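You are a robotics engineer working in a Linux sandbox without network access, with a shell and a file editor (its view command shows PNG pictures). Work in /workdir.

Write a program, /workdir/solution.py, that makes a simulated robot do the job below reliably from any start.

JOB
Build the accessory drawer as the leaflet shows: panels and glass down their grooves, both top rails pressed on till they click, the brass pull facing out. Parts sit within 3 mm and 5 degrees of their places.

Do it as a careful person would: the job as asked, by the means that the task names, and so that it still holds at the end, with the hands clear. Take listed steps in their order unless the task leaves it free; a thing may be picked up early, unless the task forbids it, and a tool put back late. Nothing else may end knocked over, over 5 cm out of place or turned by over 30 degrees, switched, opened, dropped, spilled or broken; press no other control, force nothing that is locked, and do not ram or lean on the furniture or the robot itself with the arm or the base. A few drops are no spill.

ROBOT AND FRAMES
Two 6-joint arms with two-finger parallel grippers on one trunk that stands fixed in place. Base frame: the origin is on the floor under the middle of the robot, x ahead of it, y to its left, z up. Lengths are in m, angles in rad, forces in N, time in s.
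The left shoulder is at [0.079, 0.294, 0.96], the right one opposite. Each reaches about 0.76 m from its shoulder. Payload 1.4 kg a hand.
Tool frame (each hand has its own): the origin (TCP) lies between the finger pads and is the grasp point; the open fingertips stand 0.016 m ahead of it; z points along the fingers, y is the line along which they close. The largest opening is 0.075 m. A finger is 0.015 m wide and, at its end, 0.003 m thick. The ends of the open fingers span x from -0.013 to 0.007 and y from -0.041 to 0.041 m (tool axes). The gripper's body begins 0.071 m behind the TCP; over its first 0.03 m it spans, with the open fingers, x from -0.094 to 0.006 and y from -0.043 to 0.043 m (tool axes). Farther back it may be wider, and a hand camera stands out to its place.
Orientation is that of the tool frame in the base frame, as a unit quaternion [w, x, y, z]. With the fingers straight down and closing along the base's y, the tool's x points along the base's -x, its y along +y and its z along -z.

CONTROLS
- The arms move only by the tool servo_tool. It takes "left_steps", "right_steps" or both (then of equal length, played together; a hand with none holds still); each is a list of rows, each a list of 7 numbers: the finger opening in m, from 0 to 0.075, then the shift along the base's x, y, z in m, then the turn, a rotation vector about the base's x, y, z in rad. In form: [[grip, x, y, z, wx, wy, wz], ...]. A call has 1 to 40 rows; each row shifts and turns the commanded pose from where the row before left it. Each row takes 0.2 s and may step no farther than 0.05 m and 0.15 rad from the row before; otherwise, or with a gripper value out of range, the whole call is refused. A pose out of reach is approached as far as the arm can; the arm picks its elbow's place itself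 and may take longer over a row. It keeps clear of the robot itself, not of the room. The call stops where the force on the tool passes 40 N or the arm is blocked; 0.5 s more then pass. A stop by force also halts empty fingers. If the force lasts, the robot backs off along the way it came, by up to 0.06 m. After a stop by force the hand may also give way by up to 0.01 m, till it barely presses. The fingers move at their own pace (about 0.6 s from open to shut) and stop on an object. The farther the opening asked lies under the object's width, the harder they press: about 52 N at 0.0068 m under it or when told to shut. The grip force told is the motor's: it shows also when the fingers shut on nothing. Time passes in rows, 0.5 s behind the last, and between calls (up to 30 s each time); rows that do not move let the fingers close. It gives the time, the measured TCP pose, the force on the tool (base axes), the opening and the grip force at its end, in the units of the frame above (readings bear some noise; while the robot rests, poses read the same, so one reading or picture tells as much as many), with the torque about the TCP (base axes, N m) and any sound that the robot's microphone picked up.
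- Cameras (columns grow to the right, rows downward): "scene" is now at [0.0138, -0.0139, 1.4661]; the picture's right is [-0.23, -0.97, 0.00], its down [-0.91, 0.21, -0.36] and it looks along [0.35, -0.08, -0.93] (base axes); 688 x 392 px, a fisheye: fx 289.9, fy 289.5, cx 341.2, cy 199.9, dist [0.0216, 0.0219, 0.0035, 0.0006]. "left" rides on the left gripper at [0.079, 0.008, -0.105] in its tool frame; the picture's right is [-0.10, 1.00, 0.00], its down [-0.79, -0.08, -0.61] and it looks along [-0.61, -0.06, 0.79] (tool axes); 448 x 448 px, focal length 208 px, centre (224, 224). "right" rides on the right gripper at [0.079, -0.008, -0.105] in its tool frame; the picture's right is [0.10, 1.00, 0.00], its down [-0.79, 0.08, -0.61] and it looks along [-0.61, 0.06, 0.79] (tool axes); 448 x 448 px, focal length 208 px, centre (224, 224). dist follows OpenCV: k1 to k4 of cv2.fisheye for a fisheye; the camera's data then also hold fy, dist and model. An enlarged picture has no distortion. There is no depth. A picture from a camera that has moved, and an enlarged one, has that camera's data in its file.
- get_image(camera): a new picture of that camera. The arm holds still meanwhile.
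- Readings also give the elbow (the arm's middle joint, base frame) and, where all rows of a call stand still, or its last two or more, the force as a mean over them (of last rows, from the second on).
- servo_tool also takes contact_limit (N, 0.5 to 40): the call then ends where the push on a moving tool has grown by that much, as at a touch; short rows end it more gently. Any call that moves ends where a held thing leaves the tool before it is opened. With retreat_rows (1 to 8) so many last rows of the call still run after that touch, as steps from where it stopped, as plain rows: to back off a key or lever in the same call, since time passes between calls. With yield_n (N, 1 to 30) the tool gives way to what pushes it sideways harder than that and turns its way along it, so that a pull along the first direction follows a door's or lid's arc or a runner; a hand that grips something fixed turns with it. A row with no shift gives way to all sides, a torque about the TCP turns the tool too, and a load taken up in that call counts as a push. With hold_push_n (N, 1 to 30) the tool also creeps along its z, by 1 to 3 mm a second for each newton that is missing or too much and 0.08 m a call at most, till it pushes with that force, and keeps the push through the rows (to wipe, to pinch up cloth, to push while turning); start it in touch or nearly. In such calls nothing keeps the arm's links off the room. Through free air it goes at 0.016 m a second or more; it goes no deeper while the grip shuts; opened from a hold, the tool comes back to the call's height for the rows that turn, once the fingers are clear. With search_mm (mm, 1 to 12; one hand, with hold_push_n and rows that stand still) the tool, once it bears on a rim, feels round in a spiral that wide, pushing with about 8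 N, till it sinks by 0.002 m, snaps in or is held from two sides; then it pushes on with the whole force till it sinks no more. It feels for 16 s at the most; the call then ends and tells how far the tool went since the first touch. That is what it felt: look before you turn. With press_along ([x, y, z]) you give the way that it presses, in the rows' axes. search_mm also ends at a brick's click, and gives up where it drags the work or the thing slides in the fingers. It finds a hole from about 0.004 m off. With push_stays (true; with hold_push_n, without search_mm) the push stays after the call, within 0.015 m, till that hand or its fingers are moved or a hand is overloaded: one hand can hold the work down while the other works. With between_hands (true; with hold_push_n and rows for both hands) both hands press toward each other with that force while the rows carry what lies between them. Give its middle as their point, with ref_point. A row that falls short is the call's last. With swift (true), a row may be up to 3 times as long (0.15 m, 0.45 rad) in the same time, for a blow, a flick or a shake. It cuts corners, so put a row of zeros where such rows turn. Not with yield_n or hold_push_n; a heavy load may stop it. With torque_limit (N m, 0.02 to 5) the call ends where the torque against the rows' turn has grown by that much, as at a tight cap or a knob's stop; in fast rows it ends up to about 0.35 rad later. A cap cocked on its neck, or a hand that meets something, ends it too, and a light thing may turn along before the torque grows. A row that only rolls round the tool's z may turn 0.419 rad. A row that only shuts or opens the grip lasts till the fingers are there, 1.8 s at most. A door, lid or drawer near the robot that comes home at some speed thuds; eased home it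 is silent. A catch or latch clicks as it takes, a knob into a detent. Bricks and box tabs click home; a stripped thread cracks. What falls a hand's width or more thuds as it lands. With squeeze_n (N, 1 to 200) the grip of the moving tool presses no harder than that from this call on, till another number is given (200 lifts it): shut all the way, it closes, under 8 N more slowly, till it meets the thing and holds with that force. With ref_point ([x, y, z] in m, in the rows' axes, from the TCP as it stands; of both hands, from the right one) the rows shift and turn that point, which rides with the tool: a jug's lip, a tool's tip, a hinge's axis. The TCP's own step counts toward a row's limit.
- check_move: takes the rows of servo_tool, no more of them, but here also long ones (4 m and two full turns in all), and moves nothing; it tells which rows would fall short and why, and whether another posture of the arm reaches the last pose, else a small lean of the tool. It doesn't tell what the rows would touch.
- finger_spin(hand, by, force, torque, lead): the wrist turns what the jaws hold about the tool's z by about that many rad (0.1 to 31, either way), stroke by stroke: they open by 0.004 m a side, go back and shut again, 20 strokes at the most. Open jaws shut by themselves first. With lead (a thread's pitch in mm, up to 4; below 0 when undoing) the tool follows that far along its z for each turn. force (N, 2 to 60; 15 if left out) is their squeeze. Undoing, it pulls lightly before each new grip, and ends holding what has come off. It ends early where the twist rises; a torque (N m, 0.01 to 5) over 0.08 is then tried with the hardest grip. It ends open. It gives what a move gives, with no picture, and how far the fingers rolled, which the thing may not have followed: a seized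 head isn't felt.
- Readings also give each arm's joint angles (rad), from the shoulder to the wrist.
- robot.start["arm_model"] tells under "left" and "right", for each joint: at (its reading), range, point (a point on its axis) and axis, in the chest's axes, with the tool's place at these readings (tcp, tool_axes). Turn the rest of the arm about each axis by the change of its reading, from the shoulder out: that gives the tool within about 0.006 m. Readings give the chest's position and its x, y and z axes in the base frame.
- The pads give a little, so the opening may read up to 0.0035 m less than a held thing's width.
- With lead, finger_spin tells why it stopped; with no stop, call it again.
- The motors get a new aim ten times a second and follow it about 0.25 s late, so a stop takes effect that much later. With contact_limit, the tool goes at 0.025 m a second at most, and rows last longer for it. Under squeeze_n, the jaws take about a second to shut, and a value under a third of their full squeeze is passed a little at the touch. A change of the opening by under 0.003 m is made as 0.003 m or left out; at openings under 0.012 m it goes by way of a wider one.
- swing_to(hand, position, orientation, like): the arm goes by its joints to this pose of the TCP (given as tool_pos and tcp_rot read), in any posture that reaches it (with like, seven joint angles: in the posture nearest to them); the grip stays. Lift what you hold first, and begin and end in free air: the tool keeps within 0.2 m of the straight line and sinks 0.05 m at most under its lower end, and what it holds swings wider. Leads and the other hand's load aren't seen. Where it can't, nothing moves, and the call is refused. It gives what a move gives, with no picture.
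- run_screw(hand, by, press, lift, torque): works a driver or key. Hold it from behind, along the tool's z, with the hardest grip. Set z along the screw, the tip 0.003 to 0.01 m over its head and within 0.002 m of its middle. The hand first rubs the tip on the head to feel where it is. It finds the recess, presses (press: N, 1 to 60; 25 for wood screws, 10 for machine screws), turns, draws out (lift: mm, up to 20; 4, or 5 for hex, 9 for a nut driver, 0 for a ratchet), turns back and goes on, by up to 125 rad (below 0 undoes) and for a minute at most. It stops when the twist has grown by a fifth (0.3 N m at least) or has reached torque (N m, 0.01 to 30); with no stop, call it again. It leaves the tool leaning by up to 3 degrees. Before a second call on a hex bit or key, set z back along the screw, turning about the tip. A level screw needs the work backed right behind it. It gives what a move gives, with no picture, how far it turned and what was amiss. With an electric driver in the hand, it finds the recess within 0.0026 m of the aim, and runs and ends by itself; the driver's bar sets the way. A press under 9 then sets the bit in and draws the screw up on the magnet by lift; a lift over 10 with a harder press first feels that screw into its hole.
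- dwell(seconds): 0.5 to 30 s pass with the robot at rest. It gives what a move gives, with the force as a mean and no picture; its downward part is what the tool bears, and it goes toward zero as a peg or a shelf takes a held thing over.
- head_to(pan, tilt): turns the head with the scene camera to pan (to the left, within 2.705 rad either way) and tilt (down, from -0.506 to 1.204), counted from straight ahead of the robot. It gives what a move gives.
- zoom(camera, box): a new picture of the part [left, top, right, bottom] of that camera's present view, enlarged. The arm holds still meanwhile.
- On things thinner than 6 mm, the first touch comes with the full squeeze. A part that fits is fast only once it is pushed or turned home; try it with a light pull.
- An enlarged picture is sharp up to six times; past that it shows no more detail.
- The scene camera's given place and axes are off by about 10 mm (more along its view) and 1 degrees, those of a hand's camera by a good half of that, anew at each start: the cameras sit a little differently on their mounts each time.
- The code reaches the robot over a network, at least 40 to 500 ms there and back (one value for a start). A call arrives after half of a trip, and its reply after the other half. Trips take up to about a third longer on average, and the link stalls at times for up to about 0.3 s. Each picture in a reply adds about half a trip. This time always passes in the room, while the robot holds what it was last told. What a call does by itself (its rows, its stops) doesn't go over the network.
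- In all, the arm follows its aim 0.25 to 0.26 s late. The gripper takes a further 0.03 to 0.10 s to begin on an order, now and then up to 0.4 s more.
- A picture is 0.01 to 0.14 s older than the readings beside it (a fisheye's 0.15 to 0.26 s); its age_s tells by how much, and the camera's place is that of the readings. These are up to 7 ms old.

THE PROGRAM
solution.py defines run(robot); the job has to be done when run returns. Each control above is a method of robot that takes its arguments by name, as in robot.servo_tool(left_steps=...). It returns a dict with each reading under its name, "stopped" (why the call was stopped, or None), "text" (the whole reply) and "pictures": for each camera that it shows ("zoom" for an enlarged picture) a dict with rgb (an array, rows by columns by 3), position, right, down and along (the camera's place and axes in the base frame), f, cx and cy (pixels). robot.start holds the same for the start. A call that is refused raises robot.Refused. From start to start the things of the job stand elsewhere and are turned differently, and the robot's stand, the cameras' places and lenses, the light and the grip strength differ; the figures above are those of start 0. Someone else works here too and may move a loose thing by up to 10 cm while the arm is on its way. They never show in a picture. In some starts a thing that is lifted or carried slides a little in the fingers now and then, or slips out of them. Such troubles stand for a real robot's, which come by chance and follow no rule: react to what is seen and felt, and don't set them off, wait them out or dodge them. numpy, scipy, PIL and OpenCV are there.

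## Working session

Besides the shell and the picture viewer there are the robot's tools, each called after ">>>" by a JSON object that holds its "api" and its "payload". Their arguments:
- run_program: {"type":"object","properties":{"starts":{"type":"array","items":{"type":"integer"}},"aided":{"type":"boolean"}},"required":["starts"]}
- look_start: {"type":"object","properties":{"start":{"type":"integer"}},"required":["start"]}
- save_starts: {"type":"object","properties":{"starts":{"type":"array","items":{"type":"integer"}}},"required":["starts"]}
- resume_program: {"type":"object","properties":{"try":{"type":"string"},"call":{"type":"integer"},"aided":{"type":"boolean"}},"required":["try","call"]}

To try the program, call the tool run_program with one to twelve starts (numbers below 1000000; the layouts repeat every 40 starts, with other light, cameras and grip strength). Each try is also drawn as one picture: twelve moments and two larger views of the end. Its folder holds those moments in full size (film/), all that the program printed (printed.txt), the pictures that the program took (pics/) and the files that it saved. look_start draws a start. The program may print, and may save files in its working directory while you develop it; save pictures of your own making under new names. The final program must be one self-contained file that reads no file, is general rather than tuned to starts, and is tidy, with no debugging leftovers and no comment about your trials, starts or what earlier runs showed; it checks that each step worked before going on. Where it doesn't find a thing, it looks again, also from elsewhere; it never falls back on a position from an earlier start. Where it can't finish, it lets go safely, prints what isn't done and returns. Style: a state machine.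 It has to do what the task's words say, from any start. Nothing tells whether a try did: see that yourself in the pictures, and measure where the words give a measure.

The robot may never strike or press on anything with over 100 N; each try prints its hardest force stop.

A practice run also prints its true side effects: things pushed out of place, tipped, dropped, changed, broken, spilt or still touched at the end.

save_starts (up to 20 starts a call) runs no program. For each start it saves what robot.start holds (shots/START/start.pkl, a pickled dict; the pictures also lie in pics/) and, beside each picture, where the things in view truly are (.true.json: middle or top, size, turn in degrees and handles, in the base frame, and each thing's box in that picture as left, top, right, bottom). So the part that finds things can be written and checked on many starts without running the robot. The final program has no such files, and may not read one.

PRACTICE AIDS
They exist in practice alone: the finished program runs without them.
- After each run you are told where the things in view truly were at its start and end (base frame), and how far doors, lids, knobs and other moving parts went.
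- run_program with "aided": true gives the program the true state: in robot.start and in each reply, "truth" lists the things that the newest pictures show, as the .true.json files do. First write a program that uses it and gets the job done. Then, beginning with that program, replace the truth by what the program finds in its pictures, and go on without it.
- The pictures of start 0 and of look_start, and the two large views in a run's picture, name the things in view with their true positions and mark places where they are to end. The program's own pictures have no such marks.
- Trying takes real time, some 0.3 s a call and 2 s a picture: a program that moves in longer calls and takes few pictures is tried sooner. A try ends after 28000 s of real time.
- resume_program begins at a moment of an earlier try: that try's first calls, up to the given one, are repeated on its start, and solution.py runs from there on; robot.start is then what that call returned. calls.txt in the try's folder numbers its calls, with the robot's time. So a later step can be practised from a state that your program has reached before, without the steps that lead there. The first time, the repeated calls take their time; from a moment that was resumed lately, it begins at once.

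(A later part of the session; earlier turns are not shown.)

```bash
cd /workdir && cat src/d_world.py
```

```text
# ---------------------------------------------------------------- what is known of the scene

HALF_TURN = spot(0, 0, 0, 180)
HALF_ROLL = pose(rot_x(np.pi))


class Drawer(Body):
    name = 'drawer floor'
    doubt = DOUBT = spread([0, 0, 1.5], [5, 5, 0])
    DEPTH = 0.037
    fallen = False

    def __init__(self):
        super().__init__(drawer_shape())
        self.failures = []


class Part(Body):
    """A loose part, and the seats in the drawer that it may take.

    DOUBT: how well its pose is known when it is first seen.
    TILTS: yaw, pitch and roll in which it may rest, in degrees.
    RESTS: rolls in which it may be laid down, upright first, each with a cost.
    SIDE_RESTS: the same for turning it over by stages, each with the roll that it settles in and the next one.
    DEPTH: how far the fingers reach down beside it.
    ENTRY: its height over the seat when the guides begin to take it.
    PLAY: how far off it may be then, lengthwise and across.
    MOUTH: how much deeper it must be to have passed the guides' lead-in.
    FLUSH: how far over its seat it may seem to be when it is right down.
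    SURE: the share of its edges that must show for it to count as found.
    overturned: whether it has proved to lie upside down, although it looks upright.
    """
    DROPPED, TUMBLED = spread([7, 3, 3], 6), spread([10, 6, 6], [14, 9, 7])
    TURNS = [np.eye(4), HALF_TURN]
    RESTS, SIDE_RESTS = [(0, 0)], []
    MOUTH, FLUSH = 0.004, 0.002
    CLICKS = False
    SURE = 0.7
    rack = None
    fallen = overturned = False

    def __init__(self, name, shape, seats):
        super().__init__(shape)
        self.name, self.seats = name, seats
        self.ends = shape.half * [[-1, 0, -1], [1, 0, -1]]
        self.half_lying = shape.half
        self.found = False
        self.done = False
        self.failures = []
        self.earlier_pictures = None

    @property
    def doubt(self):
        return self.DOUBT

    def lying_at(self, place, last):
        """Poses in which the part may lie at this place (x, y, yaw) after it left the pose `last`, and their doubt."""
        return self.tilted(flat_pose(*place, BOARD_TOP + self.half_lying[2])), self.DOUBT

    def propped(self, frame, eye):
        """Poses with one end or both on the drawer's walls that look, from the eye, much like this level one."""
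        ends = apply(frame, self.ends * [1, 0, 0])
        for heights in np.array([(95, 95), (15, 100), (100, 15), (10, 145), (145, 10)]) * MM + BOARD_TOP:
            one, other = ends + (eye - ends) * ((heights - ends[:, 2]) / (eye - ends)[:, 2])[:, None]
            x, y, z = other - one
            turn = rot_z(np.arctan2(y, x)) @ rot_y(-np.arctan2(z, np.hypot(x, y))) @ rot_z(-yaw_of(frame))
            yield pose(turn @ frame[:3, :3], (one + other) / 2)

    def lookalikes(self):
        """Other poses with nearly the same outline, which must not be taken for the present one."""
        return []

    def cues(self, plan):
        """What marks the part on a plan besides its outline, and where."""
        return 0, []

    def colour_suits(self, view):
        return 1

    def offset_from(self, frame):
        """How far the two ends of the part's underside are from where they would be in that pose."""
        return apply(inv(frame) @ self.world, self.ends) - self.ends

    def in_guides(self, frame, entry):
        """Whether the part is on its way down to that pose from the height `entry` over it, or there."""
        offset = self.offset_from(frame)
        return abs(offset[:, :2]).max() < 0.004 and -0.003 < offset[:, 2].max() < entry - self.MOUTH

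    def guided_doubt(self):
        """How the part may lie in its guides."""
        length, _, height = self.shape.half / MM
        return spread(np.array([0.3 / height, 1.5 / length, 0.3 / length]) / DEG, [0.4, 0.3, 2.5])

    def slide_doubt(self):
        """How the part may have slid between the fingers that hold it."""
        to_own = twist_map(self.local)
        return to_own @ spread([0, 5, 0], [4, 0, 0.3 * self.DEPTH / MM]) @ to_own.T

    def end_boxes(self):
        box = block(-0.03, 0.03, -0.02, 0.02, -0.04, min(2 * self.shape.half[2], 0.075))
        return [apply(self.world, box + end) for end in self.ends]

    def tilted(self, frame):
        turns = Rotation.from_euler('ZYX', self.TILTS, degrees=True).as_matrix()
        return [pose(rot_z(yaw_of(frame)) @ turn, frame[:3, 3]) for turn in turns]

    def resting(self, roll):
        """The part's pose when it touches a level plane, rolled by so many degrees."""
        frame = pose(rot_x(roll * DEG))
        return raised(frame, -apply(frame, self.shape.hull)[:, 2].min())

    def failures_here(self):
        return [task for task in self.failures if near(task.origin, self.world, 360, 30)]


class Panel(Part):
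    DOUBT = spread([2, 0.3, 1.5], [6, 4, 0.5])
    TILTS = [(0, 0, 0), (0, 0, 6), (0, 0, -6)]
    DEPTH, ENTRY, PLAY = 0.03, 0.072, np.array([1.0, 0.8]) * MM
    MOUTH, FLUSH = 0.007, 0.003
    SURE = 0.6
    UPRIGHT = np.cos(16 * DEG)

    def __init__(self, name, shape, seats, rack):
        super().__init__(name, shape, seats)
        self.rack = rack
        self.half_lying = np.array([shape.half[0], shape.half[2], 0.011])

    @property
    def fallen(self):
        return self.found and self.world[2, 2] < self.UPRIGHT

    @property
    def doubt(self):
        return self.DROPPED if self.fallen or self.parent else self.DOUBT

    def likeness(self, colours):
        return (tinge(colours, GREEN) if self.shape.clear else colours.min(-1) / 60 - 1.8).clip(0, 1)

    def cues(self, plan):
        alongs = self.shape.half[0] / MM * np.array([-0.85, -0.3, 0.3, 0.85])
        return self.likeness(plan.colour), list(product(alongs, (-20, 20)))

    def colour_suits(self, view):
        return 1 if self.world[2, 2] > self.UPRIGHT else min(1, 0.4 + self.likeness(view.colours(self, 0.7)).mean())

    def tilted(self, frame):
        if frame[2, 2] > self.UPRIGHT:
            return super().tilted(frame)
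        return [frame @ pose(rot_x(roll * DEG)) for roll in (0, 18, -18, 36, -36)]

    def lying_at(self, place, last):
        """A panel topples with its top edge away from where its lower edge was."""
        frame = flat_pose(*place, BOARD_TOP + 0.018)
        side = np.copysign(1, apply(inv(frame) @ last, self.ends)[:, 1].mean())
        return self.tilted(frame @ pose(rot_x(side * 90 * DEG))), self.DROPPED

    def lookalikes(self):
        return [self.world @ pose(rot_y(np.pi))] if self.shape.clear and self.world[2, 2] < self.UPRIGHT else []


class Rail(Part):
    DOUBT = spread([12, 3, 2], [5, 5, 5])
    TILTS = [(0, 0, 0), (0, 5, 0), (0, -5, 0), (0, 0, 28), (0, 0, -28), (0, 0, 90)]
    RESTS = [(0, 0), (48, 20)]
    DEPTH, ENTRY, PLAY = 0.011, 0.009, np.array([0.6, 0.6]) * MM
    CLICKS = True

    def cues(self, plan):
        return plan.hole_map(), [(x, 0) for x in HOLES]


class Pull(Part):
    DOUBT = spread([7, 3, 5], [4, 4, 4])
    TILTS = [(yaw, 0, roll) for yaw in (0, 180) for roll in (4, 16, 32, 90, -90, 180)]
    RESTS = [(16, 0), (38, 2), (-22, 2)]
    SIDE_RESTS = [(105, 25, 90, 38), (-108, 25, -95, -22)]
    DEPTH, ENTRY, PLAY = 0.012, 0.0144, np.array([1.2, 0.7]) * MM
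    TURNS = [np.eye(4)]
    SURE = 0.45

    @staticmethod
    def brassy(colours):
        """Brass is a deeper yellow than wood."""
        red, green, blue = np.moveaxis(colours + 10, -1, 0)
        return (np.log(green / blue * np.sqrt(green / red)) / 0.25 - 1.1).clip(0, 1)

    def likeness(self, colours):
        """The pull's top may glint white."""
        return np.maximum(self.brassy(colours), (colours[..., 1] / 20 - 11).clip(0, 1))

    def cues(self, plan):
        return self.likeness(plan.colour), [(-15, 0), (15, 0)]

    def lookalikes(self):
        return [self.world @ HALF_TURN]

    def colour_suits(self, view):
        middle, rim = view.colours(self, 0.7), view.colours(self, 1)
        return 0.4 + min(0.6, self.likeness(middle).mean(), 8 * self.brassy(rim).mean())


def drawer_parts():
    """The parts in the leaflet's order."""
    level = FLOOR_TOP + PANEL_HALF
    sides = [spot(x, 0, level, 90) for x in (139, -139)]
    rails = [spot(x, 0, POST_TOP + 6, 90) for x in (139, -139)]
    return [Panel('back panel', panel_shape(133), [spot(0, 99, level)], spot(280, 0, PANEL_HALF, 90)),
            Panel('first side panel', panel_shape(93), sides, spot(-215, 30, PANEL_HALF, 90)),
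            Panel('second side panel', panel_shape(93), sides, spot(-280, 30, PANEL_HALF, 90)),
            Panel('glass pane', glass_shape(), [spot(0, -99, level)], spot(215, 0, PANEL_HALF, 90)),
            Rail('first top rail', rail_shape(), rails),
            Rail('second top rail', rail_shape(), rails),
            Pull('brass pull', pull_shape(), [spot(0, -105.9, level + PANEL_HALF - 11.4)])]


class World:
    """Takes pictures, and keeps the poses of the hands and of all things up to date."""
    AREA = ((0.16, 0.8), (-0.8, 0.65))

    def __init__(self, robot):
        self.robot = robot
        self.arms = [Arm(name, robot.start) for name in HANDS]
        self.head = Body()
        self.board = Body(board_shape())
        self.drawer = Drawer()
        self.parts = drawer_parts()
        self.glass = self.parts[3]
        self.table = Body(table_shape())
        self.trunk = Body(trunk_shape())
        self.backdrop = Body(backdrop_shape(), self.board)
        self.clicks = 0

    @property
    def things(self):
        return [self.board, self.drawer] + [part for part in self.parts if part.found]

    @property
    def to_do(self):
        return [part for part in self.parts if not part.done]

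    def other(self, arm):
        return self.arms[1 - self.arms.index(arm)]

    def obstacles(self, *apart):
        return [self.table, self.trunk, self.backdrop] + [t for t in self.things if not any(t.rides_on(b) for b in apart)]

    def fall(self, points, *apart):
        """How far these points can sink until they meet something."""
        drops = np.arange(0, 0.4, 0.002)
        return drops[(clearance(points - drops[:, None, None] * [0, 0, 1], self.obstacles(*apart)) < 0).argmax()]

    def free_seats(self, part):
        return [seat for seat in part.seats
                if not any(other.done and near(other.local, seat, 360, 10) for other in self.parts)]

    def listen(self, reply):
        self.clicks += any(word in str(reply.get('heard')) for word in ('snap', 'click'))
        return reply

    def update(self, reading):
        self.listen(reading)
        for arm in self.arms:
            arm.update(reading)

    # pictures

    def zoom(self, name, box):
        return self.listen(self.robot.zoom(camera=name, box=[int(v) for v in box]))['pictures']['zoom']

    def close_view(self, points, arm=None):
        """An enlarged picture of these points, from the head or from a hand."""
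        name, camera = (arm.name, arm.camera) if arm else ('scene', self.head)
        lens = self.robot.start['pictures'][name]
        size = np.array(lens['rgb'].shape[1::-1])
        pixels = np.clip(to_pixels(lens, apply(inv(camera.world), points)), 0, size)
        low, high = pixels.min(0), pixels.max(0)
        half = int(np.clip((high - low).max() / 2 + 6, 40, size.min() / 2))
        middle = np.clip((low + high) // 2, half, size - half)
        return View(self.zoom(name, np.r_[middle - half, middle + half]), camera)

    def hand_views(self, arm, thing=None):
        """The hand camera's picture, and an enlarged one if they are meant to show the small pull."""
        views = [View(self.listen(self.robot.get_image(camera=arm.name))['pictures'][arm.name], arm.camera)]
        if isinstance(thing, Pull):
            views.append(self.close_view(apply(thing.world, 1.8 * thing.shape.box), arm))
        return views

    def overview(self):
        return [View(self.zoom('scene', (x, 100, x + 175, 275)), self.head) for x in (130, 260, 390)]

    # fitting

    def fit(self, views, bodies, unknowns):
        return Fit(views, bodies, unknowns, sum((arm.bodies for arm in self.arms), self.things + [self.trunk]))

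    def best_pose(self, body, frames, doubt, views):
        """Fit the body from each of these poses and keep the best, in doubt the first; returns its support."""
        results = []
        for enough in (-np.inf, 0.75):
            for frame in frames:
                body.expect(frame, doubt)
                support = self.fit(views, [body], [body]).search(enough).support()
                merit = support + 0.03 * (not results) - 0.1 * (body.world[2, 2] < 0.5)
                results.append((merit, support, frame, (body.local, body.cov)))
            _, support, frame, state = max(results, key=lambda result: result[0])
            frames = [frame] if support < 0.75 else []
        body.expect(*state)
        return support

    def resting_pose(self, part, frames, doubt, views):
        """Fit the part, and slide it along the line of sight until it rests on something; returns its support."""
        support = self.best_pose(part, frames, doubt, views)
        if isinstance(part, Pull) and support < 0.65 and part.colour_suits(views[0]) > 0.7:
            self.best_pose(part, [part.world] + part.tilted(part.world), doubt, views)
        if part.lookalikes():
            support = self.best_pose(part, [part.world] + part.lookalikes(), doubt / 9, views)
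        sight = (part.world - views[0].camera.world)[:3, 3]
        steps = np.arange(-25, 15, 0.25)[:, None] * MM * sight / norm(sight)
        gaps = clearance(part.hull + steps[:, None], self.obstacles(part))
        if isinstance(part, Panel):
            sunk = -MM - clearance(part.hull + steps[:, None], [self.table] + self.marks())
            gaps = np.maximum(sunk, gaps - 6 * MM).clip(0)
        misfit = abs(gaps) + 0.15 * norm(steps)
        part.local = shift(*steps[misfit.argmin()]) @ part.local
        adrift = isinstance(part, Panel) and misfit.min() > 1.5 * MM
        return support * (0.5 if adrift else part.colour_suits(views[0]))

    def observe(self, views, marks, thing=None, doubts=None):
        """Fit the thing, and the hands that took the pictures, against the marks.

        Each has a narrow doubt, and wider ones for when the narrow one explains little.
        Returns how well the thing shows, and how well the marks show to the camera that sees them worst.
        Less is asked of the head, from which the arms hide much.
        """
        cameras = [view.camera for view in views]
        arms = [arm for arm in self.arms if arm.camera in cameras]
        unknowns = {arm.hand: [arm.hand.cov + times * arm.DRIFT for times in (0, 4, 25)] for arm in arms}
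        if self.head in cameras:
            unknowns[self.drawer] = self.drawer.DOUBT / 30, self.drawer.DOUBT / 4
        if thing:
            unknowns[thing] = doubts
        starts, results = [body.local for body in unknowns], []
        for wide, enough in enumerate((0.72, 0.6, 0)):
            for (body, choices), start in zip(unknowns.items(), starts):
                body.expect(start, choices[min(wide, len(choices) - 1)])
            fit = self.fit(views, marks + [thing] * bool(thing and thing not in marks), list(unknowns)).search(0.8 if len(views) > 2 else 0.9)
            by_camera = [fit.support(marks, [view for view in views if view.camera is camera]) + 0.12 * (camera is self.head)
                         for camera in cameras]
            shows = fit.support(thing and [thing]), min(by_camera)
            results.append((fit.support() - 0.04 * wide, shows, [dict(vars(body)) for body in unknowns]))
            _, shows, states = max(results, key=lambda result: result[0])
            if min(shows) > enough:
                break
        for body, state in zip(unknowns, states):
            vars(body).update(state)
        for arm in arms:
            arm.learn() if shows[1] > 0.45 else arm.predict()
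        return shows

    # finding things

    def calibrate_hand(self, arm):
        """Find how the hand's camera sits on its mount, from the outline of the fingers."""
        view = View(self.zoom(arm.name, (110, 130, 340, 360)), arm.camera)
        if Fit([view], arm.fingers, [arm.camera], [arm.hand]).search().support() < 0.7:
            arm.camera.expect(arm.camera.prior, arm.camera.prior_cov)
            return False
        arm.camera.loosen(spread(0.02, 0.1))
        return True

    def find_board(self, views):
        """The board lies level, so it also tells how the head camera sits."""
        self.head.expect(told_pose(views[0].lens), spread(1, [8, 8, 14]))
        plan = Plan(views, BOARD_TOP, self.AREA, 6 * MM)
        mat = tinge(plan.colour, -AMBER), list(product((-410, -370, 370, 410), (-130, 0, 130)))
        for place in plan.find((437.5, 167.5), -AMBER, np.arange(-110, -69) * DEG, 3, *mat):
            self.head.local = self.head.prior
            self.board.expect(flat_pose(*place), spread([0, 0, 2], [20, 20, 0]))
            if Fit(views, [self.board], [self.head, self.board], []).search().support() > 0.52:
                return True
        return False

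    def find_drawer(self, views):
        yaw = yaw_of(self.drawer.world)
        plan = Plan(views, BOARD_TOP + 0.01, self.AREA, 5 * MM)
        frames = [flat_pose(*place) for place in plan.find((150, 110), -DARK, yaw + np.arange(-90, 90, 2) * DEG, 4)]
        return self.best_pose(self.drawer, frames + [self.drawer.world], spread([0, 0, 3], [9, 9, 0]), views) > 0.5

    def front_marks(self, frame):
        """How much speaks for this pose of the drawer: a brass plate on its front rim, and lettering below that."""
        view = self.close_view(apply(frame, block(-60, 60, -110, -100, 0, FLOOR_TOP) * MM))

        def against_flanks(half, ys, zs):
            xs = np.linspace(-2.2, 2.2, 89)
            points = np.array([list(product([x * half], ys, zs)) for x in xs]) * MM
            light = np.log(sample(view.image, view.project(apply(frame, points))[0]) + 10).mean(1)
            return light[abs(xs) < 1].mean(0) - light[abs(xs) > 1.25].mean(0)

        plate = against_flanks(26, range(-108, -103), [FLOOR_TOP]) @ [0, 1, -1]
        ink = -against_flanks(18, [-110], range(5, 12)).mean()
        faces_head = (inv(frame) @ self.head.world)[1, 3] < -0.3
        return np.clip(25 * plate, 0, 3) + faces_head * np.clip(25 * ink - 2, -2, 2)

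    def tell_front(self):
        """The front bears marks, and has the narrower grooves; returns whether that is plain to see."""
        frames = self.drawer.world @ Part.TURNS
        views = [self.close_view(apply(frames[0], block(x - 15, x + 15, y - 15, y + 15, 0, PIN_TOP) * MM))
                 for x in (-139, 139) for y in (-99, 99)]
        votes = [20 * self.best_pose(self.drawer, [frame], self.drawer.DOUBT / 80, views) + self.front_marks(frame)
                 for frame in frames]
        self.drawer.local = frames[np.argmax(votes)]
        return np.ptp(votes) > 0.5

    def guesses(self, part, views):
        """Sets of poses in which the part might rest, each with a doubt: as it was, in a seat or its rack, below, elsewhere."""
        last, eye = part.world, views[0].camera.world[:3, 3]
        seats = [seat for seat in self.drawer.world @ self.free_seats(part) if norm((seat - last)[:2, 3]) < 0.015]
        if part.found:
            yield [last] + part.tilted(last) + seats, part.doubt
        if seats:
            yield seats, part.guided_doubt()
        if part.rack is not None:
            rack = self.board.world @ part.rack
            yield part.tilted(rack), part.DOUBT
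            yield [rack @ shift(along) for along in (0, 0.02, -0.02)], part.DROPPED
        fall = self.fall(apply(last, part.shape.hull * [0.8, 1, 1]), part)
        if part.failures and fall > 0.02:
            yield [raised(last, -fall)], part.TUMBLED
        for place in self.places(part, views):
            frames, doubt = part.lying_at(place, last)
            yield frames, doubt
            if part.failures and not isinstance(part, Pull) and clearance(apply(frames[0], part.shape.hull), [self.drawer]) < 0.03:
                yield list(part.propped(frames[0], eye)), part.TUMBLED

    def places(self, part, views):
        """Where outlines like the part's show: after a mishap first among what has changed, then among all that is unknown."""
        half, tint = part.half_lying, -DARK if part.shape.tint is None else part.shape.tint

        def plan_of(views):
            return Plan(views, BOARD_TOP + 2 * half[2], self.AREA, 2.5 * MM)

        def best_on(plan, count):
            return plan.find(half[:2] / MM, tint, np.arange(0, np.pi, 2 * MM / half[0]), count, *part.cues(plan))

        if part.failures and part.earlier_pictures and views[0].camera is self.head:
            plan = plan_of(views)
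            plan.blank_unchanged(plan_of(View(picture, self.head) for picture in part.earlier_pictures))
            yield from best_on(plan, 2)
        plan = plan_of(views)
        standing = [ground.blocks[1:] for ground in (self.board, self.drawer, self.backdrop)]
        others = [other.blocks for other in self.parts if other.found and other is not part]
        plan.blank(views[0].camera.world[:3, 3], np.concatenate(standing + others))
        yield from best_on(plan, 4)

    def mere_stripe(self, rail, views):
        """How much speaks against a rail here: edges that run on past its ends, or holes turned aside without a mishap."""
        beyond = [Body(rail.shape, None, rail.world @ shift(2 * end[0])) for end in rail.ends]
        runs_on = max(self.fit(views, [body], [body]).refine().support() for body in beyond)
        return max(runs_on - 0.4, 0) + 0.15 * (abs(rail.world[2, 2]) < 0.75 and not rail.failures)

    def find_part(self, part, views, arm=None):
        """Look closely at each place where the part might be; places where it was sought in vain count less."""
        part.attach(None)
        best = (-np.inf, part.local)
        for rank, (frames, doubt) in enumerate(self.guesses(part, views)):
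            support = self.resting_pose(part, frames, doubt, [self.close_view(apply(frames[0], part.shape.box), arm)])
            if isinstance(part, Rail):
                support -= self.mere_stripe(part, views)
            merit = support - 0.15 * len(part.failures_here()) - 0.04 * rank
            if support > part.SURE and merit > best[0]:
                best = merit, part.local
            if merit > max(part.SURE + 0.1, 0.6) + 0.17 * bool(part.failures):
                break
        part.found, part.local = best[0] > -np.inf, best[1]
        return part.found

    def survey(self):
        """Find the board, the drawer and the panels, which together fix the head camera's place."""
        views = self.overview()
        if not (self.find_board(views) and self.find_drawer(views)):
            return False
        level = [self.drawer] + [part for part in self.to_do if isinstance(part, Panel) and self.find_part(part, views)]
        for thing in level:
            thing.loosen(spread([0, 0, 0.5], [4, 4, 0]))
        fit = self.fit(views, [self.board] + level, [self.head, self.board] + level).refine()
        return fit.support([self.board]) > 0.58

    def follow_drawer(self, views):
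        drawer, last = self.drawer, self.drawer.local
        if self.best_pose(drawer, [last], drawer.DOUBT, views) > 0.8 or self.find_drawer(views):
            return True
        drawer.local = last
        return False

    def follow_board(self, views):
        self.board.expect(self.board.local, spread([0, 0, 0.2], [1, 1, 0]))
        return self.fit(views, [self.board], [self.board]).refine(1.0).support() > 0.5

    def refresh(self):
        """Follow what has moved, and search for what is missing; returns whether the drawer and the board are seen."""
        views = self.overview()
        if not (self.follow_drawer(views) and self.follow_board(views)):
            return False
        for part in self.to_do:
            if self.find_part(part, views) and not part.failures:
                part.earlier_pictures = [view.lens for view in views]
        return True

    # looking closely

    def marks(self, thing=None):
        """What stands fast, to place the hands by; the thing looked at counts only if it is held."""
        fast = [self.board, self.drawer] + [part for part in self.parts if part.done]
        return [mark for mark in fast if mark is not thing] + [thing] * bool(thing and thing.parent)

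    def locate(self, arm):
        """Place the hand by its own picture; returns how well the marks show."""
        return self.observe(self.hand_views(arm), self.marks())[1]

    def glance(self, arm, thing, doubt):
        """Place the hand and the thing by the hand's own picture; returns how well the thing shows."""
        return self.observe(self.hand_views(arm, thing), self.marks(thing), thing, (doubt, doubt))[0]

    def examine(self, arm, thing):
        """A first look from the hand at the thing that it is to take; returns how well that shows."""
        if thing.parent or isinstance(thing, Panel) and (thing.failures or thing.fallen):
            views = self.hand_views(arm) + [self.close_view(thing.box)]
            shows = self.observe(views, self.marks(thing), thing, (thing.DROPPED / 2, 2 * thing.DROPPED))[0]
            if thing.lookalikes() and not thing.parent:
                shows = self.best_pose(thing, [thing.world] + thing.lookalikes(), thing.DROPPED / 50, views)
            return shows
        if not isinstance(thing, Pull):
            return self.glance(arm, thing, thing.DOUBT / 2)
        whole, close = self.hand_views(arm, thing)
        self.observe([whole], self.marks())
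        return self.resting_pose(thing, [thing.world] + thing.tilted(thing.world), thing.DOUBT, [close])

    def see_load(self, arm):
        """Find how the part lies in the hand; returns how well it and the marks show."""
        part = arm.load
        views = self.hand_views(arm, part) + [self.close_view(np.vstack([part.box, self.drawer.box]))]
        pinched = spread(0.7, 0.6)
        return self.observe(views, self.marks(part), part, [pinched + part.slide_doubt() * k for k in (0.05, 1)])

    def confirm(self, part, arms):
        """Whether the part suits its believed pose better than a reversed or tipped one; each camera judges alone."""
        believed = part.local
        views = [self.close_view(apply(part.world, 1.8 * part.shape.box), arm) for arm in [None] + arms]
        rolls = [0] if part.parent else [0, 20, -20]
        frames = [believed @ turn @ pose(rot_x(roll * DEG)) for roll, turn in product(rolls, Part.TURNS)]
        votes = [sum(self.best_pose(part, [frame], spread(1.5, 2.5), [view]) for view in views) for frame in frames]
        self.best_pose(part, [frames[np.argmax(votes)]], part.DOUBT / 9, views)
        return near(believed, part.local, 6, 3)

    def place_by_load(self, arm, views):
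        """A hand sees its own height badly, so it is first put where other cameras see its load."""
        hand = arm.hand
        seen = self.fit(views, [arm.load], [hand]).search(0.75).support() > 0.6
        hand.expect(hand.local if seen else hand.prior, hand.prior_cov)

    def compare(self, task, watcher, doubt=None):
        """Place the part against its goal, from the head and from a watching hand.

        Without a doubt given, the part is taken to be in its guides. Returns how well all shows.
        """
        part, holder = task.thing, task.thing.parent
        wide = spread(1, 3) + (part.slide_doubt() if holder else 0)
        if doubt is None:
            lifted = to_twist(inv(task.over_goal(0)) @ part.world) * [0, 1, 0, 0, 0, 1]
            part.parent, part.local, doubt = task.base, task.goal @ from_twist(lifted), part.guided_doubt()
        boxes, marks, views = part.end_boxes(), [task.base], []
        if isinstance(part, Pull):
            boxes, marks = [np.vstack(boxes)] + self.glass.end_boxes(), [task.base, self.glass]
            views = [self.close_view(boxes[0], task.arm)]
            task.arm.loosen(spread(0.3, np.sqrt(doubt[5, 5]) / MM))
        views += [self.close_view(np.vstack(boxes))] + [self.close_view(box, watcher) for box in boxes]
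        if isinstance(part, Pull) and part.parent is task.arm.hand and watcher is not task.arm:
            self.place_by_load(task.arm, views[1:3])
        shows = self.observe(views, marks, part, (doubt, wide))
        part.attach(holder)
        return min(shows)
```

```bash
cd /workdir && cat runs/052_start401/printed.txt; echo ------; cat runs/052_start409/printed.txt; ls runs/052_start409 runs/052_start409/film; ls runs/052_start409/pics | grep png | wc -l; wc -l runs/052_start409/calls.txt
```

```text
grasp: the fingers did not shut squarely on the brass pull
lay_down: the left arm was stopped: stopped in row 7 (left hand): the held thing left the tool; the commanded pose is now the measured one
check: the brass pull or its place is not where it should be
descend: the fingers do not get round the brass pull
plan: no hand can bring the brass pull to its place
plan: no hand can bring the brass pull to its place
Not done: brass pull.
------
carry: the right arm was stopped: stopped in row 22 (right hand): the held thing left the tool; the commanded pose is now the measured one
grasp: the fingers did not shut squarely on the glass pane
search: the glass pane is not to be seen
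search: the glass pane is not to be seen
search: the glass pane is not to be seen
search: the glass pane is not to be seen
search: the glass pane is not to be seen
search: the glass pane is not to be seen
Not done: glass pane, first top rail, second top rail, brass pull.
runs/052_start409:
calls.txt
film
film.png
pics
printed.txt
solution.py

runs/052_start409/film:
00_0s.png
01_25s.png
02_102s.png
03_154s.png
04_221s.png
05_278s.png
06_396s.png
07_495s.png
08_681s.png
09_845s.png
10_1095s.png
11_1215s.png
649
801 runs/052_start409/calls.txt
```

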